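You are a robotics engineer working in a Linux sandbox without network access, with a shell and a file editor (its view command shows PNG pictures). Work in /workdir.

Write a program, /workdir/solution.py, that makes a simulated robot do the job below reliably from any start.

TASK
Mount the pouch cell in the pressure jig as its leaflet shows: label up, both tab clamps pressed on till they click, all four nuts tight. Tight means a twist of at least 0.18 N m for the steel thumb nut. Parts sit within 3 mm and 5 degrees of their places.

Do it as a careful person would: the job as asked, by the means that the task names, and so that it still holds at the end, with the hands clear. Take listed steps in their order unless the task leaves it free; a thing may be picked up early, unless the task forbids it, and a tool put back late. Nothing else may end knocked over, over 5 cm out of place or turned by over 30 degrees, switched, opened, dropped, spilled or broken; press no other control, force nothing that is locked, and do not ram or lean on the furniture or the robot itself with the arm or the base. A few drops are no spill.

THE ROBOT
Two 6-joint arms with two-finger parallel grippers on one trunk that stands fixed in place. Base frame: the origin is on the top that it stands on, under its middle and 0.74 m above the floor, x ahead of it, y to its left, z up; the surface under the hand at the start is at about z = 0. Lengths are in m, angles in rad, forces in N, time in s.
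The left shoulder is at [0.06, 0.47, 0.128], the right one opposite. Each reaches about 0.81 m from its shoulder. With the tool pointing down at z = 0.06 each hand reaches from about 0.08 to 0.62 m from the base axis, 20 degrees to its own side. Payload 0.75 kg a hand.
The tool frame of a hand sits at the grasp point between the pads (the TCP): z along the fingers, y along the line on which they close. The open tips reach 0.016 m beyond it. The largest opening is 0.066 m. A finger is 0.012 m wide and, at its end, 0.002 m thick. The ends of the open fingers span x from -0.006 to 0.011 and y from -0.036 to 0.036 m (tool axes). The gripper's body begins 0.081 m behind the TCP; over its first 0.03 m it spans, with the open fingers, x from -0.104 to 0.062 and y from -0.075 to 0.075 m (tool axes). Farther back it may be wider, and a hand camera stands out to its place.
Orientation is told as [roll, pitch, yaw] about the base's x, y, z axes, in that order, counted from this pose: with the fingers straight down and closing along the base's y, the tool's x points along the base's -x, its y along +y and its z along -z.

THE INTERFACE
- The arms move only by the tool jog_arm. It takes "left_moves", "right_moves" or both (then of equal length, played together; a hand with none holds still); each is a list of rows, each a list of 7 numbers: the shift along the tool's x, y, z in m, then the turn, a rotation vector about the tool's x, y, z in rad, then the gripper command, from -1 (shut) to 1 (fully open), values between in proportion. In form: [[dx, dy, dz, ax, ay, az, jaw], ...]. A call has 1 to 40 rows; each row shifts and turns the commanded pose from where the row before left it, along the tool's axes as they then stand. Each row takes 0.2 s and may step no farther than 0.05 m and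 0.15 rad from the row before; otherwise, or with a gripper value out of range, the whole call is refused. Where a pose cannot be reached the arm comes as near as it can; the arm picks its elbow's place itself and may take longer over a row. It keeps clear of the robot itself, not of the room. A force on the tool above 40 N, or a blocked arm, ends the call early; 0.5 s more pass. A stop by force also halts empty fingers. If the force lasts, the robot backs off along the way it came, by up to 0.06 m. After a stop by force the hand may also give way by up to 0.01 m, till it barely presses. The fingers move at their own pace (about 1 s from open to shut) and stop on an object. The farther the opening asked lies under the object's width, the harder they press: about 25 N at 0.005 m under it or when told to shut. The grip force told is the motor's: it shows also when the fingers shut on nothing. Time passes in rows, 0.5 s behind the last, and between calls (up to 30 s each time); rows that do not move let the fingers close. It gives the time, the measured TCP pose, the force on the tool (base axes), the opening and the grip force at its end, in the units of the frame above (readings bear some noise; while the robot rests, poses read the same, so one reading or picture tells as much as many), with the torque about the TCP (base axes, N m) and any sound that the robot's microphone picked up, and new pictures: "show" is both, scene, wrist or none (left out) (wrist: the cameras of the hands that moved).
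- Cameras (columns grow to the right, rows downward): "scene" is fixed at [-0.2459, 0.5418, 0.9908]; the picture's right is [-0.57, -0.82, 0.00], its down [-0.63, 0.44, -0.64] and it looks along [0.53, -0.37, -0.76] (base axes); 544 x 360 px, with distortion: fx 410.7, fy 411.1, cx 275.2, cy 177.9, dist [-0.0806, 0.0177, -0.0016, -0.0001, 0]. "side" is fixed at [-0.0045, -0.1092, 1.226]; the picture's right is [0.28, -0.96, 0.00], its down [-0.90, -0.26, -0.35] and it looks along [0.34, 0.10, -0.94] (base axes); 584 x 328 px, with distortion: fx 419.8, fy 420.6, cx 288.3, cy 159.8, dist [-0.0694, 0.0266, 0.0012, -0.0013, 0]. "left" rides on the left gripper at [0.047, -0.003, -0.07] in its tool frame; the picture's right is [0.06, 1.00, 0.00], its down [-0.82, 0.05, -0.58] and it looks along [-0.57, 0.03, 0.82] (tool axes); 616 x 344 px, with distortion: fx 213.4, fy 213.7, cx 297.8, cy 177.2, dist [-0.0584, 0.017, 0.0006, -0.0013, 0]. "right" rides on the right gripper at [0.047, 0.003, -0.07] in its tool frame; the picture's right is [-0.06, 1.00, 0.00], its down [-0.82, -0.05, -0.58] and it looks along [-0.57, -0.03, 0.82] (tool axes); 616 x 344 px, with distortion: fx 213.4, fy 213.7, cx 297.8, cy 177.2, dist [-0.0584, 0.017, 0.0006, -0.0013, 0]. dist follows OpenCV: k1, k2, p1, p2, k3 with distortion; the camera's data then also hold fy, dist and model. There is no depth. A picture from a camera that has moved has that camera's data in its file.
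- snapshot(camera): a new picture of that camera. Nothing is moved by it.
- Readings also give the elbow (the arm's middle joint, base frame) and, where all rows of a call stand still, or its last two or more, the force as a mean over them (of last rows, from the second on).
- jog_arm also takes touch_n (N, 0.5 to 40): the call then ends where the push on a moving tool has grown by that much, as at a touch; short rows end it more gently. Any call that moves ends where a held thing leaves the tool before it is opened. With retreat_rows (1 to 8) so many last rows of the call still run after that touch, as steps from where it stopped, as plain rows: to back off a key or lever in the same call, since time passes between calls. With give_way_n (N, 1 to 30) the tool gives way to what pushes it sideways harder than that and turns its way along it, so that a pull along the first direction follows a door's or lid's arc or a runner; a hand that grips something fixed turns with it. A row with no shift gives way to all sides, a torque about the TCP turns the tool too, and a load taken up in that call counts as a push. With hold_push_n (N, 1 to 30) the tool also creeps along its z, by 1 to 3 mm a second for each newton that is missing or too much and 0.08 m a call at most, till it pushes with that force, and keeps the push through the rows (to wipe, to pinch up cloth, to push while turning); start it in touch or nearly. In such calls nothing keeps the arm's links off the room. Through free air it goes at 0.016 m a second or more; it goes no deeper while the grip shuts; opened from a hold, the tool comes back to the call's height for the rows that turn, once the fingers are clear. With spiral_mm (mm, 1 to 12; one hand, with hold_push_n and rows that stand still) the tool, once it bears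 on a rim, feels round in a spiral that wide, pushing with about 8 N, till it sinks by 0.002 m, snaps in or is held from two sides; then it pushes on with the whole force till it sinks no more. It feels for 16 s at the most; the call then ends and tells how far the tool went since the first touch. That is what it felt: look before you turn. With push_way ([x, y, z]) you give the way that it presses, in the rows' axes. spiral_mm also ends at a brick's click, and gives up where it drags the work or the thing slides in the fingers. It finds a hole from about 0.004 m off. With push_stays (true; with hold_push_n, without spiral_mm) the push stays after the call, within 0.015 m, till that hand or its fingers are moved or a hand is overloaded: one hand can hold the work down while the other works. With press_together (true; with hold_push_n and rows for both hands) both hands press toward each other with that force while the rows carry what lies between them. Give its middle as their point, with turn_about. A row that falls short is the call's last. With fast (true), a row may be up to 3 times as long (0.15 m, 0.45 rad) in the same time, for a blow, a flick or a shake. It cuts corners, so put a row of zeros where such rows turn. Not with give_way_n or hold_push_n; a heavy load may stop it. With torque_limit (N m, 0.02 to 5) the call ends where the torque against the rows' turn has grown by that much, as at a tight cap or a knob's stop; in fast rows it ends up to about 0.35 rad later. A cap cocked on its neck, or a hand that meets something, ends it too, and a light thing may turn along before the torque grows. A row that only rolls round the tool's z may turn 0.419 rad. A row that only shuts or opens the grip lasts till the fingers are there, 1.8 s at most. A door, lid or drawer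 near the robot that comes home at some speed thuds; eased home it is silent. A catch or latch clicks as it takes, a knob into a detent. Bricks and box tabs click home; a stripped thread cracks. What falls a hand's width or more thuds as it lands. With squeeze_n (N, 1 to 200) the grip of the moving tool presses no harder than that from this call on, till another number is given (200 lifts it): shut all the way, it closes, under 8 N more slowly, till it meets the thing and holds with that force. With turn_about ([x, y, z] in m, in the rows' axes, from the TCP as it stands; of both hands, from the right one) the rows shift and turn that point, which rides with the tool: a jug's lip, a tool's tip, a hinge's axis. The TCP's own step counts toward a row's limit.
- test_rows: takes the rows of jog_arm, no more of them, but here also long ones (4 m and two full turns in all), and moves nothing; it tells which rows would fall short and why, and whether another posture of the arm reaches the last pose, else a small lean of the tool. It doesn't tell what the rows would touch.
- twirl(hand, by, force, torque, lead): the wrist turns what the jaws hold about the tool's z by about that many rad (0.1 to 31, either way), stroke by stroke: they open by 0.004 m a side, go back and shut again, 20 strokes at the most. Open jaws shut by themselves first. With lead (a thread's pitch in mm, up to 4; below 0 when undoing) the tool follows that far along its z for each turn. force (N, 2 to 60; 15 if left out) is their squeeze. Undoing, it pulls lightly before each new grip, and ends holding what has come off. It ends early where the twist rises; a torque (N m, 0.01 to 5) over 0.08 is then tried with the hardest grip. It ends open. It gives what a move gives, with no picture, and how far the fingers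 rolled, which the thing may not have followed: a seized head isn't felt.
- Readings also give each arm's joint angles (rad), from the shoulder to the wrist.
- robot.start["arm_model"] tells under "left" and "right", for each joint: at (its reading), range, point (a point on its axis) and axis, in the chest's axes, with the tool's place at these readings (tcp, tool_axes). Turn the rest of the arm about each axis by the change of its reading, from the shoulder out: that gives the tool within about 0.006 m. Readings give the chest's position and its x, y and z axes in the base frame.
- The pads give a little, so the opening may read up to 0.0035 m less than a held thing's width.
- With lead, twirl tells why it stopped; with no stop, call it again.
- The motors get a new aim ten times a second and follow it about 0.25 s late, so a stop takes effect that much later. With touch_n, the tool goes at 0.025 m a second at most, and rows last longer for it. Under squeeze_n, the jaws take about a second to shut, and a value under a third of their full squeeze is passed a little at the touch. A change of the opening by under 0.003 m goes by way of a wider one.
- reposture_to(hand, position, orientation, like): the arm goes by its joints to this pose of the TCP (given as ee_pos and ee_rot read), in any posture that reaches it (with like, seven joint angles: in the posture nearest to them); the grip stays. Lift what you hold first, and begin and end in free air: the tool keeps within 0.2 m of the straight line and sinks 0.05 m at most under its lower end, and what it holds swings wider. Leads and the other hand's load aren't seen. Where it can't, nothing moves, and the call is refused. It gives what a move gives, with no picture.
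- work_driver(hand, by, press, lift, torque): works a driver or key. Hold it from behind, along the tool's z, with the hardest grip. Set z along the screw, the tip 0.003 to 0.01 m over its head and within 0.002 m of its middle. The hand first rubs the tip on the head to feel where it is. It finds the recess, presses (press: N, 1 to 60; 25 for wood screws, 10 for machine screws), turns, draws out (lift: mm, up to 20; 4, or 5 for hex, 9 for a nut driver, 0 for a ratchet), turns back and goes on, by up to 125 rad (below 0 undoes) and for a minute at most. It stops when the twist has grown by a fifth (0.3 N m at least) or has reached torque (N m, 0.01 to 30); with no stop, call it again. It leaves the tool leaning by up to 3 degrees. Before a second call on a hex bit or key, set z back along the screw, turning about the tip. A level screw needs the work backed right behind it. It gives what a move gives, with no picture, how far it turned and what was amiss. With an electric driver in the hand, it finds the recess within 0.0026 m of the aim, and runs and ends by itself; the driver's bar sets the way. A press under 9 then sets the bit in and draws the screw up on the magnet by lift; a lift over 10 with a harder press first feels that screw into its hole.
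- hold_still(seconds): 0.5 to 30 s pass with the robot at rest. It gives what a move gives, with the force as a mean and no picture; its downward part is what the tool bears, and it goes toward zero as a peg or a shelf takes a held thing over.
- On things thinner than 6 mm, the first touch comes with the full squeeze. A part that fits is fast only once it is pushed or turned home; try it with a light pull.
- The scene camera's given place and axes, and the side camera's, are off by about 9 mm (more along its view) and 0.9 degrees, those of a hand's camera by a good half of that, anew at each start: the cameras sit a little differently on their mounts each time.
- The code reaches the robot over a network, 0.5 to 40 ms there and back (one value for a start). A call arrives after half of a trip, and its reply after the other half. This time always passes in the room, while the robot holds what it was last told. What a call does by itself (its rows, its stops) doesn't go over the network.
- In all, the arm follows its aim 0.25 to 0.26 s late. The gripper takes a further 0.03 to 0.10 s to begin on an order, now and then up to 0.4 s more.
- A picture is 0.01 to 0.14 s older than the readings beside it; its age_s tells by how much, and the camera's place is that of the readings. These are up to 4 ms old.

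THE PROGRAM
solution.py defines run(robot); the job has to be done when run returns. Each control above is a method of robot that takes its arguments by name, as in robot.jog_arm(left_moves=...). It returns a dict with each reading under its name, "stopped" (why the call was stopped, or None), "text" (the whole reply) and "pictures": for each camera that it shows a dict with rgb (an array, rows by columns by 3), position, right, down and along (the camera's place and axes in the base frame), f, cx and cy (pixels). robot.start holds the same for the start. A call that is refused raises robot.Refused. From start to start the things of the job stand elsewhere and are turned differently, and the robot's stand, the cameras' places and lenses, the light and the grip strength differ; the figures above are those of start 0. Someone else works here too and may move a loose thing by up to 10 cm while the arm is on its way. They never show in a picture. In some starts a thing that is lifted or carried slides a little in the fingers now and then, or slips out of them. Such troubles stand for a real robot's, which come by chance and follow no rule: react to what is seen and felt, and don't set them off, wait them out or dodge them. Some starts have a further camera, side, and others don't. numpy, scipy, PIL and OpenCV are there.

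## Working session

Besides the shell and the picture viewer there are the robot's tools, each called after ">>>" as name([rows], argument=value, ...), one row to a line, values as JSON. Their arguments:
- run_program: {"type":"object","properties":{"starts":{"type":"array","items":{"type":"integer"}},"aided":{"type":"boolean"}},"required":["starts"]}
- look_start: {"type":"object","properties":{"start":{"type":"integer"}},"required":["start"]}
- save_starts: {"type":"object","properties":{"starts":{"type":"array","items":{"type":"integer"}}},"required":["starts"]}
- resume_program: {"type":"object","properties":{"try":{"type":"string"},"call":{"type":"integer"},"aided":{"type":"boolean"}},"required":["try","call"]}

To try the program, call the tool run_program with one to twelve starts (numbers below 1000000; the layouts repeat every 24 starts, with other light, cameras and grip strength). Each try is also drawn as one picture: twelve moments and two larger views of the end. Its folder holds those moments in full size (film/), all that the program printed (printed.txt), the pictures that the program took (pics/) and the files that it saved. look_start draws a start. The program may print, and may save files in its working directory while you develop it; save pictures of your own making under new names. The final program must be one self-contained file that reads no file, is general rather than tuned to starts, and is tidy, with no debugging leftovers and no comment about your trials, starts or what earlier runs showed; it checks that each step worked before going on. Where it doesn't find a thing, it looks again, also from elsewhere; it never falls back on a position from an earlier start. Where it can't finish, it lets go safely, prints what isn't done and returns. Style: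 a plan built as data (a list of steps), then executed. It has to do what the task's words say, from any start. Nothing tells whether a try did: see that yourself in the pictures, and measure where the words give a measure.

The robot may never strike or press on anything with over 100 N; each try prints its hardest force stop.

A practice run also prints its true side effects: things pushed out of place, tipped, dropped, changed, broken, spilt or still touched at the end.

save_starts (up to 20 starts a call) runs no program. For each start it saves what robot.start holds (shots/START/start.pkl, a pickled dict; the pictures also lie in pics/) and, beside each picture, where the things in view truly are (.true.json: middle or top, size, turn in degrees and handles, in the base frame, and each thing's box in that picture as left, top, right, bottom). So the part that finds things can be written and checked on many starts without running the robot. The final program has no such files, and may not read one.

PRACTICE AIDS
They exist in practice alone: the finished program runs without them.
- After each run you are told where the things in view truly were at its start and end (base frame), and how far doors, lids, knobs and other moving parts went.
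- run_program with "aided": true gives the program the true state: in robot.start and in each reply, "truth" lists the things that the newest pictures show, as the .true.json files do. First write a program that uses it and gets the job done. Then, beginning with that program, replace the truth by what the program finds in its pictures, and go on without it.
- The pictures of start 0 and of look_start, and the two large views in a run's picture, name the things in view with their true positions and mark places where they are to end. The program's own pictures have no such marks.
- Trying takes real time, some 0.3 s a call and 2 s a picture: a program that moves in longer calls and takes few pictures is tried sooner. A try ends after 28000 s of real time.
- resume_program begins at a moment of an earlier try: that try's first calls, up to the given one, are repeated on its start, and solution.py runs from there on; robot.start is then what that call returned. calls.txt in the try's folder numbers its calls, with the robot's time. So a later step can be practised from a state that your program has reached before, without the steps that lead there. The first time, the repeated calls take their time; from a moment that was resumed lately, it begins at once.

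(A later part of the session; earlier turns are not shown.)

```bash
cd /workdir && cat src/50_plan.py src/25_parts.py
```

```text
# ---------------------------------------------------------------- choosing grips

WIDEST = 0.066
STEEPEST = 56 * DEG
LIFT = 0.04
SQUEEZE = 0.008             # so far under a part's width the fingers press their hardest
WAIST_ROOM = 0.093          # the hand is kept this far from the arm's upright axis,
FOOT_ROOM = 0.116           # and the fingers this far from the middle of the arm's foot
LEAFLET_SLANT = 60 * DEG    # it leans back from somewhere behind the mat
CLUTTER_HEIGHT = 0.085      # allowed for on either side of the mat


@dataclass
class Grip:
    taking: np.ndarray      # the tool's pose in the part's frame before the fingers close
    hold: np.ndarray        # the same once they have closed and drawn the part square
    width: float
    gape: float             # the opening with which the fingers come down
    end: np.ndarray         # the part's pose where it is let go
    cost: float             # how awkward it is to take the part so


@functools.cache
def holds(kind):
    """All ways to hold a kind: the tool poses in its frame, the widths, and which of them serve to mount it."""
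    found = []
    for pinch in kind.pinches:
        square = about(2, np.pi / 2 * (not pinch.axis)) @ about(0, np.pi / 2 * (pinch.axis == 2))
        spins = [turned(yaw) for yaw in np.arange(0, 360, 15 if pinch.axis is None else 360) * DEG]
        flips = [0] if len(spins) > 1 else [0, np.pi]
        for spin, flip, pitch in itertools.product(spins, flips, np.arange(0, 360, 5) * DEG):
            pose = (spin @ frame(MM * np.array(pinch.point), square @ about(1, pitch) @ about(2, flip))
                    @ frame((-pinch.ahead * MM, 0, -PINCH_DEPTH)))
            if hand(round(pinch.width) + 6).distance(carry(inverse(pose), kind.shape.skin)).min() > 1.5 * MM:
                found.append((pose, pinch.width * MM, pinch.mounts and pose[2, 2] < -0.999))
    return [np.array(column) for column in zip(*found)]


class Planner:
    """Weighs tool poses by reach, slant and room round the hand."""

    def __init__(self, rig, bench, part):
        self.rig, self.part, self.mat, self.floor, self.mishaps = rig, part, bench.mat.pose, bench.floor, bench.mishaps
        skins = np.vstack([body.skin for body in bench.bodies if body is not part])
        self.obstacles = skins[skins[:, 2] > MAT_TOP + 0.5 * MM]
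        on_mat = carry(inverse(self.mat), (part or bench.mat).skin)
        self.fence = np.maximum(MAT_HALF + MM * np.array([25, 38]),
                                [on_mat[:, 0].max() + 15 * MM, np.abs(on_mat[:, 1]).max() + 3 * MM])

    def room(self, tool, gape):
        """How near the hand comes to things, to the table, or to what may stand beyond the mat."""
        shape = hand(round(gape / MM))
        points = carry(tool, shape.points)
        height = points[:, 2] - self.floor(points - MM * np.sign(points - self.mat[:3, 3]))
        if height.min() < 0.5 * MM:
            return -np.inf
        x, y, z = carry(inverse(self.mat), points).T
        inside = np.minimum(self.fence[0] - x + z / np.tan(LEAFLET_SLANT),
                            np.maximum(self.fence[1] - np.abs(y), z - CLUTTER_HEIGHT))
        near = self.obstacles[length((self.obstacles - tool[:3, 3])[:, :2]) < 0.1 + 1.5 * self.obstacles[:, 2]]
        upper = shape.points[:, 2] < -0.05
        from_waist = self.rig.kinematics.distance(points[upper]).min() - WAIST_ROOM
        from_foot = length(points[~upper] - self.rig.kinematics.shoulder * [1, 1, 0.47]).min() - FOOT_ROOM
        return min(inside.min(), from_waist, from_foot, height[upper].min(),
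                   shape.distance(carry(inverse(tool), near)).min() if len(near) else 1)

    def passage(self, tool, gape, load):
        """The room round the hand and, if `load` gives its pose in the tool frame, round the held part."""
        room = min(self.room(tool, gape), tool[2, 3] - 22 * MM)
        if load is not None:
            part = Body(self.part.kind, tool @ load)
            near = self.obstacles[length(self.obstacles - part.middle) < 0.12]
            room = min(room, part.skin[:, 2].min() - MAT_TOP, *np.sort(part.distance(near))[:1])
        return room

    def mishaps_near(self, tool):
        return sum(length((tool - other)[:3, 3] * [1, 1, 0.3]) < 0.025
                   and length(rotvec(tool[:3, :3].T @ other[:3, :3])) < 0.4 for other in self.mishaps)

    def strain(self, tool):
        """The cost of a pose for the arm alone; it has to be reached from above."""
        q = self.rig.joints(tool)
        if q is None or self.rig.joints(shifted(tool, LIFT * UP)) is None:
            return np.inf
        return ((lean(tool) / (30 * DEG)) ** 2 + (tool[2, 1] / 0.25) ** 2 + 0.15 * q[5] ** 2 + 0.3 * q[3] ** 2
                + 0.6 * (q[2] < 0.65) + 3 * self.mishaps_near(tool))

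    def viewpoints(self):
        """Three tool poses close over the part, with the camera on different sides of it."""
        middle = self.part.middle
        for pitch, roll, distance, side in sorted(
                itertools.product(np.arange(-45, 70, 5) * DEG, (0, -0.3, 0.3), (0.08, 0.11, 0.14), (0, -1, 1)),
                key=lambda choice: np.abs(choice) @ [1, 1.5, 8, 0.3]):
            over = pointing_down(middle, self.rig.kinematics.bearing(middle), pitch, roll) @ frame((0, 0, -distance))
            poses = [over @ turned(side + turn * (1.9 - 0.7 * abs(side))) for turn in (-1, 0, 1)]
            if (all(self.rig.joints(pose) is not None and not self.mishaps_near(pose) for pose in poses)
                    and all(self.room(pose, WIDEST) > 12 * MM for pose in poses)):
                return poses
        raise Trouble(f"the {self.part.kind.name} cannot be looked at closely")

    def choose(self, ends, straight, skew=0.0):
        """The best grip with which the part can be taken and brought to one of the (pose, cost) ends.

        With a skew the fingers come down turned by that angle, and turn the part as they close.
        """
        poses, widths, mounting = holds(self.part.kind)
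        squared = frame(self.part.middle) @ turned(skew) @ shifted(self.part.pose, -self.part.middle)
        tools = squared @ poses
        usable = (tools[:, 2, 2] < -np.cos(STEEPEST)) & (np.abs(tools[:, 2, 1]) < 0.5) & (mounting | (not straight))
        lopsided = (length(poses[:, :3] @ (0, 0, PINCH_DEPTH, 1) - self.part.kind.shape.middle) / 0.015) ** 2
        best, least = None, 40.0
        for strain, i in sorted((self.strain(tools[i]) + lopsided[i], i) for i in np.flatnonzero(usable)):
            options = [(cost + self.strain(end @ poses[i]), end) for end, cost in ends
                       if strain + cost < least and (end @ poses[i])[2, 2] < -np.cos(STEEPEST)]
            options = sorted(options, key=first)[:6]
            if not options or strain + options[0][0] >= least:
                continue
            taking, tool, gape = self.approach(tools[i], widths[i] + 0.02 * abs(skew),
                                               -tools[i][:3, 2] if straight else UP)
            hold = inverse(squared) @ tool
            for cost, end in options:
                cost += strain + taking
                if cost < least and (cost := cost + crowding(self.room(end @ hold, widths[i] + 4 * MM))) < least:
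                    best, least = Grip(inverse(self.part.pose) @ tool, hold, widths[i], gape, end,
                                       strain + taking + 10 * abs(skew)), cost
        return best

    def detour(self):
        """The best grip with which to take the part and set it down handily."""
        ends, grips = self.stopovers(), []
        for skew in (0.0, -0.25, 0.25, -0.45, 0.45):
            if all(grip.cost > 10 * abs(skew) + 4 for grip in grips) and (grip := self.choose(ends, False, skew)):
                grips.append(grip)
        return min(grips, key=lambda grip: grip.cost, default=None)

    def approach(self, tool, width, upward):
        """The cost, pose and opening for a pinch; where room is short it is taken higher and opened less."""
        best = (np.inf, tool, width)
        for (rise, shallow), (slack, narrow) in itertools.product(((0, 0), (1.6, 0.7), (3.2, 2.5)),
                                                                  ((15, 0), (10, 0.3), (6, 1))):
            if shallow + narrow < best[0] and width + slack * MM < WIDEST + MM:
                raised, gape = shifted(tool, rise * MM * upward), width + slack * MM
                best = min(best, (shallow + narrow + crowding(self.room(raised, gape)), raised, gape), key=first)
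        return best

    def stopovers(self):
        """(pose, cost) for each way to let the part go just over a free place so that it can be taken better."""
        kind, spot = self.part.kind, frame(self.free_spot() + MM * UP)
        return [(spot @ turned(yaw) @ kind.lying(axis, degrees + flip), 8 * (rank > 0))
                for rank, (axis, degrees) in enumerate(kind.ways) if degrees < 180
                for flip in ((0, 180) if kind.flips else (0,)) for yaw in np.arange(0, 360, 30) * DEG]

    def landing(self, grip):
        """The best pose in which to set the part down as it is now held."""
        options = [(cost + self.strain(end @ grip.hold), end) for end, cost in self.stopovers()]
        options = [(cost + crowding(self.room(shifted(end @ grip.hold, MM * UP), grip.width + 4 * MM)), end)
                   for cost, end in sorted(options, key=first)[:12]]
        spot, middle = self.free_spot(), self.part.middle
        as_held = (turned(self.rig.kinematics.bearing(spot) - self.rig.kinematics.bearing(middle))
                   @ shifted(self.part.pose, -middle))
        lowest = min(carry(as_held, self.part.kind.shape.skin)[:, 2].min(),
                     carry(as_held @ grip.hold, hand(round(grip.width / MM)).points)[:, 2].min())
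        return min([*options, (30, shifted(as_held, spot + (MM - lowest) * UP))], key=first)[1]

    def free_spot(self):
        """A level place within easy reach, far from all things and near the part."""
        grid = np.array([[x, y, 0] for x in np.arange(0.1, 0.5, 0.01) for y in np.arange(0, 0.48, 0.01)])
        gap = cKDTree(self.obstacles[:, :2]).query(grid[:, :2])[0]
        tall = cKDTree(self.obstacles[self.obstacles[:, 2] > 0.05, :2]).query(grid[:, :2])[0]
        edge = np.abs((np.abs(carry(inverse(self.mat), grid)[:, :2]) - MAT_HALF).max(1))
        reach = self.rig.kinematics.distance(grid)
        worth = np.minimum(gap, 0.06) + 0.5 * np.minimum(tall, 0.12) - 0.06 * length(grid - self.part.middle)
        spot = grid[np.argmax(worth - (edge < 0.028) - (reach > 0.5) - (reach < 0.22))]
        return spot + self.floor(spot) * UP


def crowding(room):
    return 5 * np.exp(-room / (2.5 * MM)) + 0.5 * np.exp(-room / (10 * MM)) if room > -1.5 * MM else np.inf


def first(pair):
    return pair[0]


@functools.cache
def fingers(opening_mm):
    """Both fingers in the tool frame."""
    pieces = []
    for side in (-1, 1):
        tip, root = (side * (opening_mm / 2 + np.array(y)) for y in ((0, 1.2), (4.8, 25)))
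        pieces += [block("black", (-20, 19.3), root, (-38, 15.5), top=((-1, 9), tip)),
                   block("black", (-26, 21), root, (-49, -38), top=((-20, 19.3), root)),
                   block("black", (-26, 27), root, (-80, -52))]
    return Shape(*pieces)


@functools.cache
def hand(opening_mm):
    """The fingers with their rail, the camera, the bracket opposite it and the motor."""
    hulls = [block("black", span(0, 25), side * (opening_mm / 2 + np.array([3, 25])), (-48, 15.5),
                   top=((-2, 9.5), side * (opening_mm / 2 + np.array([0, 1.5])))) for side in (-1, 1)]
    return Shape(*hulls, *fingers(opening_mm).pieces[2::3], block("black", span(0, 29), span(0, 75), (-111, -78)),
                 block("black", (28, 63), span(0, 12), (-111, -64)),
                 block("black", (-108, -28), span(0, 23), (-115, -84), top=((-83, -28), span(0, 23))),
                 block("black", (-110, 45), span(0, 40), (-150, -111)), barrel("black", (0, 0), 45, (-240, -150)))


POSTS = [(-50, -30), (50, 30), (50, -30), (-50, 30)]
POST_HEIGHT = 83
MAT_TOP = 6 * MM
MAT_HALF = np.array([165, 290]) * MM
FOOT_HALF = 106 * MM        # of the eight-sided plate on which the arm stands; it is about as high as the mat
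PINCH_DEPTH = 11.5 * MM
FINGERTIP = np.array([4, 0, 15.5]) * MM
WORK_AREA = (0.0, -0.18), (0.68, 0.56)


def robot_shape(shoulder):
    """The foot of the arm and the camera pole."""
    return Shape(barrel("black", shoulder[:2] / MM, 100, (0, 5)), barrel("black", shoulder[:2] / MM, 58, (0, 180)),
                 barrel("black", (0, 0), 52, (0, 40)), barrel("black", (0, 0), 36, (0, 250)))


def mat_shape():
    return Shape(block("mat", span(0, 164.6), span(0, 289.6), (0, 6)),
                 *[block("black", span(100, 20), span(y, 16), (6, 16)) for y in (235, -220)],
                 *[barrel("steel", (-125, y), 3, (6, 21)) for y in (-110, -160, -210, -260)])


def jig_shape():
    pieces = [block("metal", span(0, 64.8), (-89.8, 44.8), (-12.5, 0)),
              block("metal", span(0, 12), (31, 39), (0, 22)), block("metal", span(0, 6), (-39, -31), (0, 22))]
    for x, y in POSTS:
        pieces += [barrel("steel", (x, y), 3.85, (0, POST_HEIGHT - 0.4)),
                   block("metal", np.sign(x) * np.array([26, 33]), np.sign(y) * np.array([17.5, 26.5]), (0, 22))]
    for side, colour in ((1, "red"), (-1, "black")):
        pieces += [block(colour, span(16 * side, 8.85), (-69.2, -50.5), (0, 11)),
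                   block(colour, span(16 * side, 8.85), (-81, -69.2), (0, 14)),
                   block("brass", span(16 * side, 7.1), (-68.3, -50.8), (11, 12.2)),
                   patch(colour, span(44 * side, 5.4), span(-70, 1.1), 0)]
    return Shape(*pieces)


def cell_shape():
    pieces = [block("metal", span(0, 24.8), span(0, 29.7), (0.8, 9.5)),
              patch("white", span(0, 22), (-10, 26), 10), patch("amber", span(0, 22), (-26, -10), 10)]
    for side, colour in ((1, "metal"), (-1, "copper")):
        pieces += [patch(colour, span(16 * side, 4.4), (-66, -36), 4.7),
                   patch("amber", span(16 * side, 5.4), (-36, -30.5), 5)]
    return Shape(*pieces)


def plate_shape(colour, knob, height):
    return Shape(block(colour, span(0, 61.9), span(0, 41.9), (0.3, 8)), barrel(knob, (0, 0), 11, (8, height - 0.4)),
                 *[disc("hole", post, 4.55, 8) for post in POSTS])


def clamp_shape(colour):
    marks = [patch("white", span(0, 4.2), span(-2.8, 0.9), 18)]
    if colour == "red":
        marks.append(patch("white", span(0, 0.9), span(-2.8, 4.2), 18))
    return Shape(block(colour, span(0, 9.1), span(0, 13), (0.5, 17.5)),
                 block("brass", span(0, 5), (-8, -5), (-9, 0.5)), *marks)


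def spring_shape():
    return Shape(barrel("blue", (0, 0), 7.8, (0.3, 29.7)), *[disc("hole", (0, 0), 4.5, z) for z in (0, 30)])


def post_tip_shape():
    return Shape(barrel("steel", (0, 0), 3.85, (72, POST_HEIGHT - 0.4)))


def nut_shape():
    """A knurled head on a narrow collar."""
    return Shape(barrel("mirror", (0, 0), 13.9, (3.8, 13.7)), barrel("mirror", (0, 0), 8.5, (0.1, 3.8)),
                 disc("metal", (0, 0), 13.7, 14), disc("metal", (0, 0), 13.7, 3.6),
                 *[disc("hole", (0, 0), 4.15, z) for z in (0, 14)])


@dataclass
class Pinch:
    """Where the fingers close on a part, in mm."""
    point: tuple
    axis: int               # the part's axis along which they close; None for any way across something round
    width: float
    ahead: float = 3.5      # where the point comes on the tool's x axis
    mounts: bool = True     # whether the part can be mounted when held so


@dataclass(eq=False)
class Kind:
    name: str
    count: int
    shape: Shape
    period: float               # the turn about its z axis after which it is the same again; 0 if round
    pinches: tuple = ()
    ways: tuple = ((0, 0),)     # the ways it can lie, the handiest first, as (axis, degrees) from upright
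    foot: float = 0.0           # how far its lowest edge is above what it stands on
    flips: bool = False         # whether it is the same upside down

    @functools.cache
    def lying(self, axis, degrees):
        """Its pose when it lies tipped so on the origin."""
        tipped = about(axis, degrees * DEG)
        skin = self.shape.skin @ tipped.T
        return frame([*-(skin.min(0) + skin.max(0))[:2] / 2, self.foot - skin[:, 2].min()], tipped)

    def rests(self):
        """Poses on the origin for each way to lie and to be turned."""
        for axis, degrees in self.ways:
            pose = self.lying(axis, degrees)
            period = 2 * np.pi if degrees % 180 else self.period
            count = int(period * length(carry(pose, self.shape.skin)[:, :2]).max() / (8 * MM)) + 1
            for yaw in np.arange(count) * period / count:
                yield turned(yaw) @ pose

    def righted(self, pose):
        """The same pose; for a round kind, told with its x axis level and, if it flips, its z axis upward."""
        if self.period:
            return pose
        axis = pose[:3, 2] * (-1 if self.flips and pose[2, 2] < 0 else 1)
        level = unit(np.cross(axis + 1e-9, UP))
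        return (frame(carry(pose, self.shape.middle), np.c_[level, np.cross(axis, level), axis])
                @ frame(-self.shape.middle))

    def spins(self):
        """The turns about its z axis that leave it the same."""
        return [turned(yaw) for yaw in np.arange(0, 6.28, self.period or 15 * DEG)]


CLAMP_PINCHES = (Pinch((0, -3, 10), 0, 18.5), Pinch((0, 3, 10), 0, 18.5), Pinch((0, 0, 10), 1, 26.5),
                 Pinch((0, 5, 9), 2, 18))
CLAMP_WAYS = ((0, -25), (0, 90), (0, -90), (1, 90), (1, -90), (0, 180))
FLAT_PINCHES = (Pinch((0, 0, 6), 0, 50, ahead=1.3), *[Pinch((0, y, 5.5), 0, 50, mounts=False) for y in (-17, 17)],
                *[Pinch((x, 0, 5.5), 1, 60, mounts=False) for x in (-13, 0, 13)])
KNOB_PINCHES = (Pinch((0, 0, 15), None, 22),)
NUT_PINCH = Pinch((0, 0, 7), None, 28, ahead=3)
MAT = Kind("kit mat", 1, mat_shape(), 2 * np.pi)
JIG = Kind("jig base", 1, jig_shape(), 2 * np.pi, foot=3.5 * MM)
TOP_PLATE = Kind("top plate", 1, plate_shape("black", "yellow", 30), np.pi, KNOB_PINCHES)
PRESSURE_PLATE = Kind("pressure plate", 1, plate_shape("metal", "metal", 27), np.pi, KNOB_PINCHES)
CELL = Kind("pouch cell", 1, cell_shape(), 2 * np.pi, FLAT_PINCHES)
PAD = Kind("silicone pad", 2, Shape(block("orange", span(0, 24.9), span(0, 29.9), (0.4, 7.7))), np.pi,
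           FLAT_PINCHES)
RED_CLAMP = Kind("red tab clamp", 1, clamp_shape("red"), 2 * np.pi, CLAMP_PINCHES, CLAMP_WAYS)
BLACK_CLAMP = Kind("black tab clamp", 1, clamp_shape("black"), 2 * np.pi, CLAMP_PINCHES, CLAMP_WAYS)
SPRING = Kind("spring", 4, spring_shape(), 0, (Pinch((0, 0, 15), None, 16), Pinch((0, 0, 15), 2, 30)),
              ((0, 0), (0, 90)), flips=True)
NUT = Kind("thumb nut", 4, nut_shape(), 0, (NUT_PINCH, Pinch((0, 0, 7), 2, 14)), ((0, 0), (0, 33), (0, 90), (0, 180)))
KINDS = [JIG, TOP_PLATE, PRESSURE_PLATE, CELL, PAD, RED_CLAMP, SPRING, BLACK_CLAMP, NUT]
```

```bash
cd /workdir && cat build.py dev/rec.py dev/x_tight.py dev/ed.py st lg
```

```text
"""build.py [extra files]: concatenates src/*.py (+ extras) into solution.py"""
import sys,glob
open('solution.py','w').write(''.join(open(f).read() for f in sorted(glob.glob('src/*.py'))+sys.argv[1:]))


# ---- DEV recorder
import pickle, time, traceback
np.set_printoptions(precision=1, suppress=True, linewidth=200)
LOG = []; TAG = ['']; OUT = open('log.txt', 'w'); PK = open('calls.pkl', 'wb'); NCALL=[0]
def log(*a): print(*a, file=OUT, flush=True)
class Rec:
    def __init__(s, robot):
        s._r = robot; s.start = robot.start; s.Refused = robot.Refused; s.last = robot.start
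        if robot.start['t']>1:
            o=pickle.load(open('/workdir/runs/'+RES.split('/')[0]+'/calls.pkl','rb'))['r'];s.start={**robot.start,'pictures':o['pictures'],'arm_model':o['arm_model']}
        pickle.dump(dict(tag='start', name='start', kw={}, r=s.start), PK)
    def __getattr__(s, name):
        def call(**kw):
            r = getattr(s._r, name)(**kw); NCALL[0]+=1
            if 'left_ee_pos' in r: s.last = r
            if name=='snapshot': LASTT[0]=r.get('truth')
            pickle.dump(dict(tag=TAG[0], name=name, kw=kw, r={**s.last, **r}), PK); PK.flush()
            return r
        return call
GL=[];SH=[];SHF=open('shown.pkl','wb')
def SHOW(views,*bodies):
    for v in views: pickle.dump((NCALL[0],TAG[0],cv2.imencode('.jpg',v.rgb,[1,97])[1],v.q,v.opening,[(b.kind.name,b.pose.copy()) for b in bodies]),SHF);SHF.flush()
def dump(f):
    pickle.dump(dict(GL=GL,SH=SH,errors=f.rig.errors,stand=f.rig.stand,gains=f.rig.gains),open('dbg.pkl','wb'))
def state(f,left=0):
    pickle.dump(dict(left=left,idle=f.idle_torques,errors=f.rig.errors,stand=f.rig.stand,gains=f.rig.gains,aim=f.arm.aim,jaws=f.arm.jaws,bias=f.arm.bias,bodies=[(b.kind.name,b.pose,b.score,b.seat) for b in f.bench.bodies]),open('state%d.pkl'%NCALL[0],'wb'))
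def restore(f,path):
    D=pickle.load(open('/workdir/runs/'+path,'rb'));KN={k.name:k for k in KINDS};f.rig.adopt(D['errors']);f.rig.stand=D['stand'];f.rig.gains=D['gains'];f.arm.aim=D['aim'];f.arm.jaws=D['jaws'];f.arm.bias=D['bias'];f.idle_torques=D.get('idle',[])
    f.bench=Bench(Body(MAT,D['bodies'][0][1]),f.rig.kinematics.shoulder);f.bench.bodies+=[Body(KN[a],P,sc,se) for a,P,sc,se in D['bodies'][2:]]
FIT=[];RES='028_start2/state657.pkl';LASTT=[None]
def TRUTH(f,b):
    T=LASTT[0] or [];T=[t for t in T if 'nut' in t['name'] and length(t['centre']-b.middle)<.03]+[t for t in T if t['name']=='jig base']
    return [(round(t['centre'][0]*1e3),round(t['centre'][1]*1e3),round(t['centre'][2]*1e3),t['yaw']) for t in T]
def BEGIN(f,steps):
    FIT.append(f)
    if f.arm.robot.start['t']>1:
        NCALL[0]=int(RES.split('state')[1][:-4]);restore(f,RES);steps=steps[-pickle.load(open('/workdir/runs/'+RES,'rb'))['left']:]
    DONE(f,steps);return steps
def DONE(f,steps):
    if f.bench: state(f,len(steps))
    if steps: TAG[0]=steps[0].words
    log('==',steps[0].words if steps else 'ALL DONE',NCALL,f.arm.robot.last['t'],time.strftime('%H:%M'))
_run=run
def run(robot):
    try: _run(Rec(robot))
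    except Exception: log('CRASH',traceback.format_exc())
    dump(FIT[0])

def tr(f,nut):
    f.arm.look();return TRUTH(f,nut)
def exp(f,place,limits,step):
    arm=f.arm;nut=f.mounted(NUT,place);f.reach_nut(nut)
    for lim in limits:
        if arm.q[5]<2.5: f.wind_back(nut)
        arm.open(NUT_PINCH.width*MM-SQUEEZE);q0=arm.q[5];T0=arm.wrist_torque
        way=f.round_nut(nut,q0,q0-min(5,step*35),PITCH);n=int(min(5,step*35)/step)
        way=[np.array([np.interp(s,np.arange(len(way)),c) for c in np.array(way).T]) for s in np.linspace(0,len(way)-1,n+1)]
        try: arm.follow(way,torque_limit=lim)
        except Trouble: pass
        log('EXP lim',lim,'turned %.2f T0 %.3f T %.3f op %.1f'%(q0-arm.q[5],T0,arm.wrist_torque,arm.opening/MM),carry(inverse(arm.tool),nut.middle)/MM,arm.reply['left_ft_force'],arm.reply['stopped'],tr(f,nut))
    f.leave_nut()
_plan=build_plan
def build_plan():
    return [Step('exp',exp,(p,l,s)) for p,l,s in ((POSTS[0],(.08,.12),.4),(POSTS[1],(.08,.12),.4),(POSTS[2],(.12,.18),.15),(POSTS[3],(.12,.18,.22),.15),(POSTS[0],(.18,.22,.22),.15),(POSTS[1],(.22,.26,.3),.15))]+[Step('nothing',lambda f:None)]*2
import glob
def sub(f,a,b,cnt=1):
    f=glob.glob('/workdir/src/%s*'%f)[0] if len(f)<3 else f
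    s=open(f).read();assert a in s,(f,a);open(f,'w').write(s.replace(a,b,cnt))
def cut(f,a,z,b):
    """replace from the start of a up to (not including) z"""
    f=glob.glob('/workdir/src/%s*'%f)[0] if len(f)<3 else f
    s=open(f).read();i=s.index(a);j=s.index(z,i+1) if z else len(s);open(f,'w').write(s[:i]+b+s[j:])
#!/bin/bash
# st batch : troubles of each run, short
for r in runs/$1*; do echo "## ${r#runs/} $(grep '^==' $r/log.txt | tail -1)"; grep 'TROUBLE\|CRASH\|HEARD.*\(pop\|thud\|crack\)\|Error' $r/log.txt | sed "s/the arm did not get through: //; s/(the readings are from after the stop)//; s/; the commanded pose is now the measured one//; s/stopped in row [0-9]* (left hand): //; s/TROUBLE//; s/'//g; s/, follow, play//; s/bring, fetch, //" | cut -c1-170 | head -${2:-6}; done
#!/bin/bash
# lg run [from pattern]
grep -v '^    \|array(\|^$\|^  File\|^Traceback' runs/$1/log.txt | sed -n "/${2:-.}/,/${3:-NEVER}/p" | cut -c1-220
```

```bash
cd /workdir && cat src/10_geometry.py src/30_camera.py; cat runs/029_start2/log.txt | grep EXP | cut -c1-250
```

```text
import functools
import itertools
import re
from dataclasses import dataclass

import cv2
import numpy as np
from scipy.spatial import cKDTree
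from scipy.spatial.transform import Rotation

cv2.setNumThreads(1)

MM = 0.001
DEG = np.pi / 180
HAND = "left"
UP = np.array([0.0, 0.0, 1.0])


class Trouble(Exception):
    """An attempt did not work; the message says what was seen or felt."""


# ---------------------------------------------------------------- geometry

def rot(vector):
    return Rotation.from_rotvec(vector).as_matrix()


def rotvec(matrix):
    return Rotation.from_matrix(matrix).as_rotvec()


def about(axis, angle):
    """Rotation about the x (0), y (1) or z (2) axis."""
    i, j = (axis + 1) % 3, (axis + 2) % 3
    matrix = np.eye(3)
    matrix[i, i] = matrix[j, j] = np.cos(angle)
    matrix[j, i] = np.sin(angle)
    matrix[i, j] = -matrix[j, i]
    return matrix


def frame(position=(0, 0, 0), rotation=None):
    pose = np.eye(4)
    pose[:3, 3] = position
    if rotation is not None:
        pose[:3, :3] = rotation
    return pose


def turned(yaw):
    return frame(rotation=about(2, yaw))


def inverse(pose):
    return frame(-pose[:3, :3].T @ pose[:3, 3], pose[:3, :3].T)


def carry(pose, points):
    return np.asarray(points) @ pose[:3, :3].T + pose[:3, 3]


def twist(vector):
    """Pose from a shift and a rotation vector."""
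    return frame(vector[:3], rot(vector[3:]))


def untwist(pose):
    return np.r_[pose[:3, 3], rotvec(pose[:3, :3])]


def shifted(pose, offset):
    return frame(pose[:3, 3] + offset, pose[:3, :3])


def between(start, goal, share):
    """The pose a share of the way along the straight line from one pose to another."""
    return start @ twist(share * untwist(inverse(start) @ goal))


def length(vectors):
    return np.linalg.norm(vectors, axis=-1)


def unit(vectors):
    return vectors / np.maximum(length(vectors), 1e-12)[..., None]


def wrap(angle):
    return (angle + np.pi) % (2 * np.pi) - np.pi


def heading(pose):
    return np.arctan2(pose[1, 0], pose[0, 0])


def lean(pose):
    """Angle between a pose's z axis and the vertical, whichever way up."""
    return np.arccos(min(1.0, abs(pose[2, 2])))


def pointing_down(position, yaw, pitch=0.0, roll=0.0):
    """Tool pose whose camera faces `yaw`; a positive pitch swings the tips that way."""
    return frame(position, about(2, yaw) @ about(0, roll) @ about(1, np.pi - pitch))


class Kinematics:
    """The arm as a waist, two links and a spherical wrist."""

    JOINTS = [0, 1, 3, 4, 5, 6]

    def __init__(self, start):
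        model = start["arm_model"][HAND]
        points, axes, at, self.limits = (
            np.array(model[key])[self.JOINTS] for key in ("point", "axis", "at", "range"))
        self.sense = np.sign(axes[0, 2])
        self.shoulder = points[1] + start["chest position"]
        upper = about(2, -self.sense * at[0]) @ (points[2] - points[1])
        self.crank = np.arctan2(upper[0], upper[2]) - at[1]
        self.upper = length(upper)
        self.fore = length(points[4] - points[2])
        self.hand = length(model["tcp"] - points[4])

    def forward(self, q):
        waist = about(2, self.sense * q[0])
        fore = waist @ about(1, q[1] + q[2])
        tool = fore @ about(2, self.sense * q[3]) @ about(1, q[4]) @ about(2, self.sense * q[5])
        upper = waist @ about(1, q[1] + self.crank)
        reach = self.upper * upper[:, 2] + self.fore * fore[:, 2] + self.hand * tool[:, 2]
        return frame(self.shoulder + reach, tool)

    def solve(self, pose, margin=0.12):
        """Joint angles for a tool pose, elbow up, or None if it is out of reach."""
        wrist = pose[:3, 3] - self.hand * pose[:3, 2] - self.shoulder
        cosine = (wrist @ wrist - self.upper ** 2 - self.fore ** 2) / (2 * self.upper * self.fore)
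        if abs(cosine) > np.cos(0.1 + 1.7 * margin):
            return None
        bend = np.arccos(cosine)
        swing = np.arctan2(np.hypot(*wrist[:2]), wrist[2]) - np.arctan2(
            self.fore * np.sin(bend), self.upper + self.fore * cosine)
        waist = np.arctan2(wrist[1], wrist[0])
        rest = (about(2, waist) @ about(1, swing + bend)).T @ pose[:3, :3]
        q = np.array([self.sense * waist, swing - self.crank, bend + self.crank,
                      self.sense * np.arctan2(rest[1, 2], rest[0, 2]),
                      np.arccos(np.clip(rest[2, 2], -1, 1)),
                      self.sense * np.arctan2(rest[2, 1], -rest[2, 0])])
        inside = (q > self.limits[:, 0] + margin) & (q < self.limits[:, 1] - margin)
        return q if inside.all() and q[4] > 0.25 and abs(q[3]) < 1.6 else None

    def jacobian(self, q):
        pose = self.forward(q)
        columns = []
        for step in 1e-5 * np.eye(6):
            moved = self.forward(q + step)
            spin = moved[:3, :3] @ pose[:3, :3].T
            columns.append([*(moved - pose)[:3, 3], spin[2, 1], spin[0, 2], spin[1, 0]])
        return np.array(columns).T / 1e-5

    def read(self, reply):
        """Joint angles from a reply, sharpened by its more finely given tool pose."""
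        q = np.array(reply[HAND + "_joint angles"])[self.JOINTS]
        pose = self.forward(q)
        told = Rotation.from_euler("xyz", reply[HAND + "_ee_rot"]).as_matrix() @ about(1, np.pi)
        weight = np.array([5, 5, 5, 1, 1, 1])
        miss = weight * np.r_[reply[HAND + "_ee_pos"] - pose[:3, 3], rotvec(told @ pose[:3, :3].T)]
        slope = weight[:, None] * self.jacobian(q)
        return q + np.linalg.solve(slope.T @ slope + np.eye(6), slope.T @ miss)

    def bearing(self, position):
        return np.arctan2(position[1] - self.shoulder[1], position[0] - self.shoulder[0])

    def distance(self, position):
        return length((position - self.shoulder)[..., :2])


# ---------------------------------------------------------------- camera

class Rig:
    """Where the tool and its camera truly are for given joint readings."""

    MOUNT = twist(np.array([0.04729, -0.00281, -0.07007, -0.4899, -0.4619, 1.4595]))

    def __init__(self, start):
        self.kinematics = Kinematics(start)
        self.gains = np.ones(3, np.float32)
        self.stand = np.eye(4)
        self.adopt(np.zeros(12))
        shot = start["pictures"][HAND]
        self.lens = np.array([[shot["f"], 0, shot["cx"] - 0.5], [0, shot["fy"], shot["cy"] - 0.5], [0, 0, 1]])
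        self.size = shot["rgb"].shape[1::-1]
        self.maps = cv2.initUndistortRectifyMap(
            self.lens, np.array(shot["dist"]), None, self.lens, self.size, cv2.CV_32FC1)
        grid = np.dstack(np.meshgrid(*map(range, self.size)))
        self.pixel_rays = np.float32(self.rays(grid.reshape(-1, 2))).reshape(*grid.shape[:2], 3)

    def adopt(self, errors):
        self.errors = errors
        self.mount = twist(errors[6:]) @ self.MOUNT
        self.masks = {}

    def tool(self, q):
        return self.stand @ self.kinematics.forward(q + self.errors[:6])

    def joints(self, pose, margin=0.12):
        q = self.kinematics.solve(inverse(self.stand) @ pose, margin)
        return None if q is None else q - self.errors[:6]

    def rays(self, pixels):
        return unit(np.c_[pixels, np.ones(len(pixels))] @ np.linalg.inv(self.lens).T)

    def beside_fingers(self, opening_mm):
        """Mask of the pixels that the fingers leave free."""
        if opening_mm not in self.masks:
            mask = np.zeros(self.size[::-1], np.uint8)
            mask[3:-3, 3:-3] = 255
            rim = 4 if self.errors.any() else 24
            for piece in fingers(opening_mm).pieces:
                image = carry(inverse(self.mount), piece.points) @ self.lens.T
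                image = image[image[:, 2] > 0.004]
                outline = cv2.convexHull((image[:, :2] / image[:, 2:]).round().astype(np.int32))
                cv2.fillConvexPoly(mask, outline, 0)
                cv2.polylines(mask, [outline], True, 0, rim)
            self.masks[opening_mm] = mask
        return self.masks[opening_mm]

    def balance(self, views):
        """Sets the colour gains so that the mat shows in its own colour."""
        colours = np.vstack([view.rgb[view.open_pixels() > 0][::7] for view in views]).astype(float)
        red, green, blue = colours.T
        self.gains = np.float32(MAT_RGB / np.median(colours[(blue > 1.25 * red) & (green > 1.15 * red)], axis=0))

    def hsv(self, rgb):
        hsv = cv2.cvtColor(np.float32(rgb * self.gains), cv2.COLOR_RGB2HSV)
        hsv[..., 0] -= 360 * (hsv[..., 0] > 300)
        return hsv


class View:
    """An undistorted picture of the hand camera with the readings it was taken at."""

    def __init__(self, rig, reply):
        self.rig = rig
        self.q = rig.kinematics.read(reply)
        self.opening = reply[HAND + "_opening"]
        self.rgb = cv2.remap(reply["pictures"][HAND]["rgb"], *rig.maps, cv2.INTER_CUBIC)
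        self.place()

    def tints(self):
        """For each pixel, how like each colour it is, from 0 to 255; a hole is darker than all round it."""
        hsv = self.rig.hsv(self.rgb)
        tints = {colour: likeness(hsv, ranges) for colour, ranges in COLOURS.items()}
        filled = cv2.morphologyEx(hsv[..., 2], cv2.MORPH_CLOSE, np.ones((15, 15)))
        tints["hole"] = np.maximum(tints["hole"], np.clip(3 * (0.88 - hsv[..., 2] / (filled + 1)), 0, 1))
        return np.uint8(255 * cv2.merge(list(tints.values())))

    def place(self):
        self.tool = self.rig.tool(self.q)
        self.camera = self.tool @ self.rig.mount
        self.eye = self.camera[:3, 3]
        self.projection = self.rig.lens @ inverse(self.camera)[:3]

    def open_pixels(self):
        return self.rig.beside_fingers(round(self.opening / MM))

    def pixels(self, points):
        """Where points show, and whether that is in the picture and clear of the fingers."""
        projection = self.projection
        image = points @ projection[:, :3].T + projection[:, 3]
        pixels = image[:, :2] / np.maximum(image[:, 2:], 1e-3)
        column, row = np.clip(pixels, 0, np.array(self.rig.size) - 1).round().astype(int).T
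        return pixels, (image[:, 2] > 0.02) & (self.open_pixels()[row, column] > 0)

    def sample(self, pixels):
        flat = pixels.reshape(len(pixels), -1, 2).astype(np.float32)
        colours = cv2.remap(self.rgb, flat, None, cv2.INTER_CUBIC, borderMode=cv2.BORDER_REPLICATE)
        return colours.reshape(*pixels.shape[:-1], 3).astype(np.float32)

    def features(self):
        """Rays and descriptors of keypoints, found in the picture as seen from straight above."""
        lens = np.array([[260.0, 0, 400], [0, 260, 400], [0, 0, 1]])
        upright = lens @ about(0, np.pi) @ self.camera[:3, :3] @ np.linalg.inv(self.rig.lens)
        grey = cv2.warpPerspective(cv2.cvtColor(self.rgb, cv2.COLOR_RGB2GRAY), upright, (800, 800),
                                   flags=cv2.INTER_CUBIC, borderMode=cv2.BORDER_REPLICATE)
        mask = cv2.erode(cv2.warpPerspective(self.open_pixels(), upright, (800, 800)), np.ones((9, 9)))
        points, marks = cv2.SIFT_create(1200, contrastThreshold=0.015,
                                        enable_precise_upscale=True).detectAndCompute(grey, mask)
        pixels = cv2.perspectiveTransform(np.array([[p.pt for p in points]]), np.linalg.inv(upright))[0]
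        headings = np.array([p.angle for p in points]) * DEG
        return self.rig.rays(pixels), headings, np.sqrt(marks / marks.sum(1, keepdims=True))


def match_features(views):
    """Pairs of rays that show the same spot: both view numbers and both rays."""
    features = [view.features() for view in views]
    pairs = []
    for i, j in itertools.combinations(range(len(views)), 2):
        if length(views[i].eye - views[j].eye) < 0.02:
            continue
        (rays_a, headings_a, marks_a), (rays_b, headings_b, marks_b) = features[i], features[j]
        unlike = 1 - marks_a @ marks_b.T
        nearest = unlike.argmin(1)
        two = np.partition(unlike, 1, axis=1)
        sure = ((unlike.argmin(0)[nearest] == np.arange(len(nearest))) & (two[:, 0] < 0.55 * two[:, 1])
                & (np.abs(wrap(headings_a - headings_b[nearest])) < 0.5))
        pairs += [(i, j, a, b) for a, b in zip(rays_a[sure], rays_b[nearest[sure]])]
    return [np.array(column) for column in zip(*pairs)]
EXP lim 0.08 turned 4.99 T0 0.021 T -0.002 op 26.2 [3.3 0.  8.3] [3.4, -4.2, -0.4] None [(289, 260, 100, 129.0), (297, 210, 56, -90.0)]
EXP lim 0.12 turned 1.07 T0 0.010 T -0.108 op 25.6 [ 3.5 -0.6  9.4] [-0.7, 2.0, 0.2] stopped in row 9 (left hand): the torque grew by the amount asked; the commanded pose is now the measured one [(289, 260, 100, 76.0), (297, 210, 56, -90.0)]
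EXP lim 0.08 turned 4.99 T0 -0.026 T -0.048 op 26.4 [2.9 0.5 7.7] [0.5, 0.2, 0.0] None [(350, 161, 101, -28.0), (297, 211, 56, -90.0)]
EXP lim 0.12 turned 3.26 T0 0.006 T -0.142 op 26.9 [ 2.  -0.   9.2] [2.3, -1.2, 1.7] stopped in row 25 (left hand): the torque grew by the amount asked; the commanded pose is now the measured one [(350, 161, 100, 144.0), (297, 211, 56, -90.0)]
EXP lim 0.12 turned 0.33 T0 0.061 T -0.093 op 26.5 [ 2.4 -0.4  9.5] [2.8, -2.5, 2.1] stopped in row 4 (left hand): the torque grew by the amount asked; the commanded pose is now the measured one [(290, 161, 100, -101.0), (297, 211, 56, -90.0)]
EXP lim 0.18 turned 0.45 T0 0.003 T -0.085 op 25.2 [ 4.2 -0.1  9.7] [2.3, -2.2, 1.5] stopped in row 7 (left hand): the torque grew by the amount asked; the commanded pose is now the measured one [(290, 161, 100, -123.0), (297, 211, 56, -90.0)]
EXP lim 0.12 turned 0.05 T0 0.068 T -0.017 op 25.9 [ 3.2 -0.3  9.6] [-2.8, 2.0, 1.7] stopped in row 3 (left hand): the torque grew by the amount asked; the commanded pose is now the measured one [(349, 261, 100, -31.0), (297, 211, 56, -90.0)]
EXP lim 0.18 turned 0.03 T0 0.013 T -0.048 op 26.1 [1.9 0.  9.4] [0.2, -0.4, -0.9] stopped in row 3 (left hand): the torque grew by the amount asked; the commanded pose is now the measured one [(349, 261, 100, -31.0), (297, 211, 56, -90.0)]
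EXP lim 0.22 turned 0.67 T0 0.032 T -0.138 op 25.3 [ 1.1 -0.1  9.2] [-4.3, 3.2, 0.7] stopped in row 11 (left hand): the torque grew by the amount asked; the commanded pose is now the measured one [(349, 261, 100, -31.0), (297, 211, 56, -90.0)]
EXP lim 0.18 turned 0.82 T0 0.004 T -0.138 op 25.4 [1.9 0.  9.8] [-0.8, 0.1, 0.4] stopped in row 11 (left hand): the torque grew by the amount asked; the commanded pose is now the measured one [(289, 261, 100, 47.0), (297, 211, 56, -90.0)]
EXP lim 0.22 turned 0.12 T0 -0.029 T -0.148 op 25.2 [ 4.7 -0.   8.1] [-0.8, 1.7, 0.6] stopped in row 3 (left hand): the torque grew by the amount asked; the commanded pose is now the measured one [(289, 261, 100, 41.0), (297, 211, 56, -90.0)]
EXP lim 0.22 turned 0.09 T0 -0.109 T -0.163 op 25.2 [ 4.8 -0.2  8.1] [0.7, 1.7, -0.5] stopped in row 3 (left hand): the torque grew by the amount asked; the commanded pose is now the measured one [(289, 261, 100, 36.0), (297, 211, 56, -90.0)]
EXP lim 0.22 turned 0.56 T0 0.004 T -0.062 op 26.6 [ 3.1 -0.3  9.8] [3.0, -2.5, 2.8] stopped in row 8 (left hand): the torque grew by the amount asked; the commanded pose is now the measured one [(350, 161, 100, 112.0), (297, 211, 56, -90.0)]
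EXP lim 0.26 turned 0.60 T0 0.020 T -0.139 op 25.5 [ 3.6 -0.4 10.9] [0.7, -0.8, 0.2] stopped in row 8 (left hand): the torque grew by the amount asked; the commanded pose is now the measured one [(350, 161, 100, 101.0), (297, 211, 56, -90.0)]
EXP lim 0.3 turned 0.83 T0 0.040 T -0.127 op 25.4 [ 4.  -0.4 10.1] [0.1, -1.0, 1.3] stopped in row 12 (left hand): the torque grew by the amount asked; the commanded pose is now the measured one [(350, 161, 100, 88.0), (297, 211, 56, -90.0)]
```

```bash
cd /workdir && cat src/20_shapes.py; cat dev/pl.py; cat runs/029_start2/printed.txt | tail -40
```

```text
# ---------------------------------------------------------------- shapes

# Ranges of hue (degrees), saturation and brightness in a picture balanced on the blue mat.
ANY = (-999, 999)
MAT_RGB = np.array([73, 100, 131])
COLOURS = {
    "red": ((-25, 8.5), (0.38, 9), (35, 999)),
    "orange": ((8.5, 19), (0.48, 9), (50, 999)),
    "copper": ((13, 31), (0.25, 9), (80, 999)),
    "amber": ((30, 44), (0.35, 9), (90, 999)),
    "brass": ((22, 62), (0.25, 9), (20, 999)),
    "yellow": ((41, 53), (0.5, 9), (50, 999)),
    "mat": ((205, 216.5), (0.3, 0.55), (60, 999)),
    "blue": ((217, 240), (0.36, 9), (15, 999)),
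    "black": (ANY, ANY, (-99, 68)),
    "hole": (ANY, ANY, (-99, 72)),
    "steel": (ANY, (-9, 0.32), (40, 999)),
    "metal": (ANY, (-9, 0.22), (62, 999)),
    "mirror": (ANY, ANY, ANY),
    "white": (ANY, (-9, 0.3), (135, 999)),
}


def likeness(hsv, ranges):
    """How well colours fall into a colour's ranges, from 0 to 1."""
    ranges = np.float32(ranges)
    inside = np.minimum(hsv - ranges[..., 0], ranges[..., 1] - hsv) / np.float32([5, 0.14, 40])
    return np.clip(0.5 + np.minimum(np.minimum(inside[..., 0], inside[..., 1]), inside[..., 2]), 0, 1)


@dataclass
class Piece:
    """A convex solid or a flat mark, sampled along its edges and over its faces."""
    colour: str
    planes: np.ndarray      # bounding planes; none for a flat mark
    points: np.ndarray      # points on the edges
    tangents: np.ndarray    # the edge's direction at each point
    flanks: np.ndarray      # the normals of the two faces that meet there
    radii: np.ndarray       # not zero for a point of a cylinder's axis that stands for its side
    spots: np.ndarray       # points on the faces

    def moved(self, pose):
        turn = pose[:3, :3].T
        return Piece(self.colour, self.planes @ inverse(pose), carry(pose, self.points), self.tangents @ turn,
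                     self.flanks @ turn, self.radii, carry(pose, self.spots))


def fractions(size, step):
    count = max(1, int(size / step + 0.63))
    return ((np.arange(count) + 0.5) / count)[:, None]


def face_spots(a, b, c, d):
    step = np.clip(np.sqrt(length(b - a) * length(d - a)) / 5, 2 * MM, 8 * MM)
    along, across = fractions(length(b - a), step), fractions(length(d - a), step)[:, None]
    return ((a + along * (b - a)) * (1 - across) + (d + along * (c - d)) * across).reshape(-1, 3)


def face_planes(bottom, top):
    corners = np.vstack([bottom, bottom[:1], top[:1]])
    normals = np.vstack([unit(np.cross(np.roll(bottom, -1, 0) - bottom, top - bottom)), -UP, UP])
    return np.c_[normals, -(normals * corners).sum(1)]


def rectangle(x, y, z):
    (x0, x1), (y0, y1) = sorted(x), sorted(y)
    return MM * np.array([[x0, y0, z], [x1, y0, z], [x1, y1, z], [x0, y1, z]])


def block(colour, x, y, z, top=None):
    """A box from its ranges in mm; `top` gives other x and y ranges at the upper end."""
    bottom, top = rectangle(x, y, z[0]), rectangle(*(top or (x, y)), z[1])
    lines, flanks, faces, planes = list(zip(top, np.roll(top, -1, 0))), [(UP, -UP)] * 4, [top], np.zeros((0, 4))
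    if z[1] > z[0]:
        planes = face_planes(bottom, top)
        sides = planes[:4, :3]
        lines += [*zip(bottom, np.roll(bottom, -1, 0)), *zip(bottom, top)]
        flanks = [*zip(sides, [UP] * 4), *zip(sides, [-UP] * 4), *zip(sides, np.roll(sides, 1, 0))]
        faces += [bottom, *zip(bottom, np.roll(bottom, -1, 0), np.roll(top, -1, 0), top)]
    runs = [a + fractions(length(b - a), 2 * MM + length(b - a) / 60) * (b - a) for a, b in lines]
    counts = [len(run) for run in runs]
    return Piece(colour, planes, np.vstack(runs), np.repeat([unit(b - a) for a, b in lines], counts, axis=0),
                 np.repeat(flanks, counts, axis=0), np.zeros(sum(counts)),
                 np.vstack([face_spots(*face) for face in faces]))


def spokes(count):
    angles = np.arange(count) * 2 * np.pi / count
    return np.c_[np.cos(angles), np.sin(angles), np.zeros(count)]


def barrel(colour, centre, radius, z):
    """An upright cylinder from its middle, radius and range of height in mm."""
    rim = spokes(4 * int(3.1 + radius / 2.5))
    bottom, top, radius = MM * np.r_[centre, z[0]], MM * np.r_[centre, z[1]], MM * radius
    lid = radius * (0.3 * spokes(4) if colour == "hole" else np.vstack([0.5 * spokes(5), 0.75 * rim[::2]]))
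    if z[1] == z[0]:
        return Piece(colour, np.zeros((0, 4)), top + radius * rim, np.cross(UP, rim),
                     np.array([(UP, -UP)] * len(rim)), np.zeros(len(rim)), top + lid)
    axis = bottom + fractions(length(top - bottom), 3 * MM) * (top - bottom)
    ring = radius * spokes(12)
    return Piece(colour, face_planes(bottom + ring, top + ring),
                 np.vstack([bottom + radius * rim, top + radius * rim, axis, axis]),
                 np.vstack([np.cross(UP, rim)] * 2 + [UP] * 2 * len(axis)),
                 np.array([(side, end) for end in (-UP, UP) for side in rim] + [(UP, -UP)] * 2 * len(axis)),
                 np.repeat([0, radius, -radius], [2 * len(rim), len(axis), len(axis)]),
                 np.vstack([bottom + lid, top + lid, (axis[::2, None] + ring).reshape(-1, 3)]))


def patch(colour, x, y, z):
    return block(colour, x, y, (z, z))


def disc(colour, centre, radius, z):
    return barrel(colour, centre, radius, (z, z))


def span(middle, half):
    return middle - half, middle + half


class Shape:
    """Pieces joined to one rigid thing."""

    def __init__(self, *pieces):
        self.pieces = pieces
        for name in ("planes", "points", "tangents", "flanks", "radii"):
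            setattr(self, name, np.concatenate([getattr(piece, name) for piece in pieces]))
        counts = [len(piece.points) for piece in pieces]
        self.middles = np.repeat([piece.points.mean(0) for piece in pieces], counts, axis=0)
        self.paints = np.repeat(np.float32([COLOURS[piece.colour] for piece in pieces]), counts, axis=0)
        self.firsts = np.cumsum([0] + [len(piece.planes) for piece in pieces if len(piece.planes)])[:-1]
        spots = [piece.spots[~painted_over(piece.spots, pieces[i + 1:])] for i, piece in enumerate(pieces)]
        colours = np.repeat([piece.colour for piece in pieces], [len(group) for group in spots])
        self.spots, self.colours = np.vstack(spots)[colours != "mirror"], colours[colours != "mirror"]
        self.skin = np.vstack([self.points[self.radii == 0], *spots])
        self.middle = pieces[0].points.mean(0)
        self.size = length(self.skin).max()

    def heights(self, points):
        return (points @ self.planes[:, :3].T + self.planes[:, 3]).astype(np.float32)

    def distance(self, points):
        """About how far points lie outside the shape."""
        return np.maximum.reduceat(self.heights(points), self.firsts, axis=1).min(1)

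    def hides(self, points, eye):
        """Whether the shape stands between each point and the eye."""
        here, there = self.heights(points) + np.float32(0.1 * MM), self.heights(eye)
        crossing = here / (here - there + np.float32(1e-12))
        enters = np.where(here > 0, np.where(there > 0, np.float32(2), crossing), 0)
        leaves = np.where((here <= 0) & (there > 0), crossing, 1)
        return (np.maximum.reduceat(enters, self.firsts, axis=1)
                < np.minimum.reduceat(leaves, self.firsts, axis=1)).any(1)

    def outline(self, eye):
        """The edge points, with those of cylinders where the eye sees their sides."""
        toward = (eye - self.points) * [1, 1, 0]
        sine = np.clip(np.abs(self.radii) / np.maximum(length(toward), 1e-6), 0, 1)[:, None]
        toward = unit(toward)
        return (self.points + np.abs(self.radii)[:, None] * sine * toward
                + self.radii[:, None] * np.sqrt(1 - sine ** 2) * toward[:, [1, 0, 2]] * [-1, 1, 0])


def painted_over(spots, later_pieces):
    """Which spots lie under one of the flat marks among the later pieces."""
    covered = np.zeros(len(spots), bool)
    for piece in later_pieces:
        if not len(piece.planes):
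            low, high = piece.points.min(0) - 0.6 * MM, piece.points.max(0) + 0.6 * MM
            covered |= ((spots > low) & (spots < high)).all(1)
    return covered
from det import *
KN={k.name:k for k in KINDS+[MAT]}
def scene(n):
    L=pickle.load(open(f'shots/{int(n[9:])%24}/start.pkl','rb'));rig=Rig(L);st,D=pickle.load(open(f'v/det2_{n}.pkl','rb'));rig.stand=st
    B=Bench(Body(MAT,D[0][1]),rig.kinematics.shoulder);B.bodies+=[Body(KN[a],KN[a].righted(P)) for a,P in D[1:] if a in KN];return rig,B
SE={PAD:(0,0,0),CELL:(0,0,8),RED_CLAMP:(16,-68.5,14),BLACK_CLAMP:(-16,-68.5,14),PRESSURE_PLATE:(0,0,26),SPRING:(50,30,34),TOP_PLATE:(0,0,64),NUT:(50,30,82)}
def one(n):
    rig,B=scene(n);jig=B.loose(JIG)[0];o=[];t0=time.time()
    for b in B.bodies:
        if b.kind not in SE: continue
        p=Planner(rig,B,b);g=p.choose([(jig.pose@frame(np.array(SE[b.kind])*MM)@s,0) for s in b.kind.spins()],True)
        s='%s%s'%(b.kind.name[:2],'%.0f'%g.cost if g else '-')
        if not g or g.cost>7:
            g=p.detour()
            s+='(%.0f,%.0f>%.0f%s)'%(g.cost,lean(b.pose@g.hold)/DEG,lean(g.end@g.hold)/DEG,('L' if lean(g.end)>.6 else '')+('S' if not np.allclose(g.hold,g.taking) else '')) if g else '(NONE)'
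        o.append(s)
    print(n[9:],'%.0fs'%(time.time()-t0),*o,flush=True)
if __name__=='__main__':
    import multiprocessing as mp
    with mp.Pool(2) as p: p.map(one,[n for n in G if (len(sys.argv)<2 or n[9:] in sys.argv[1:])],1)
The cell is mounted.
```

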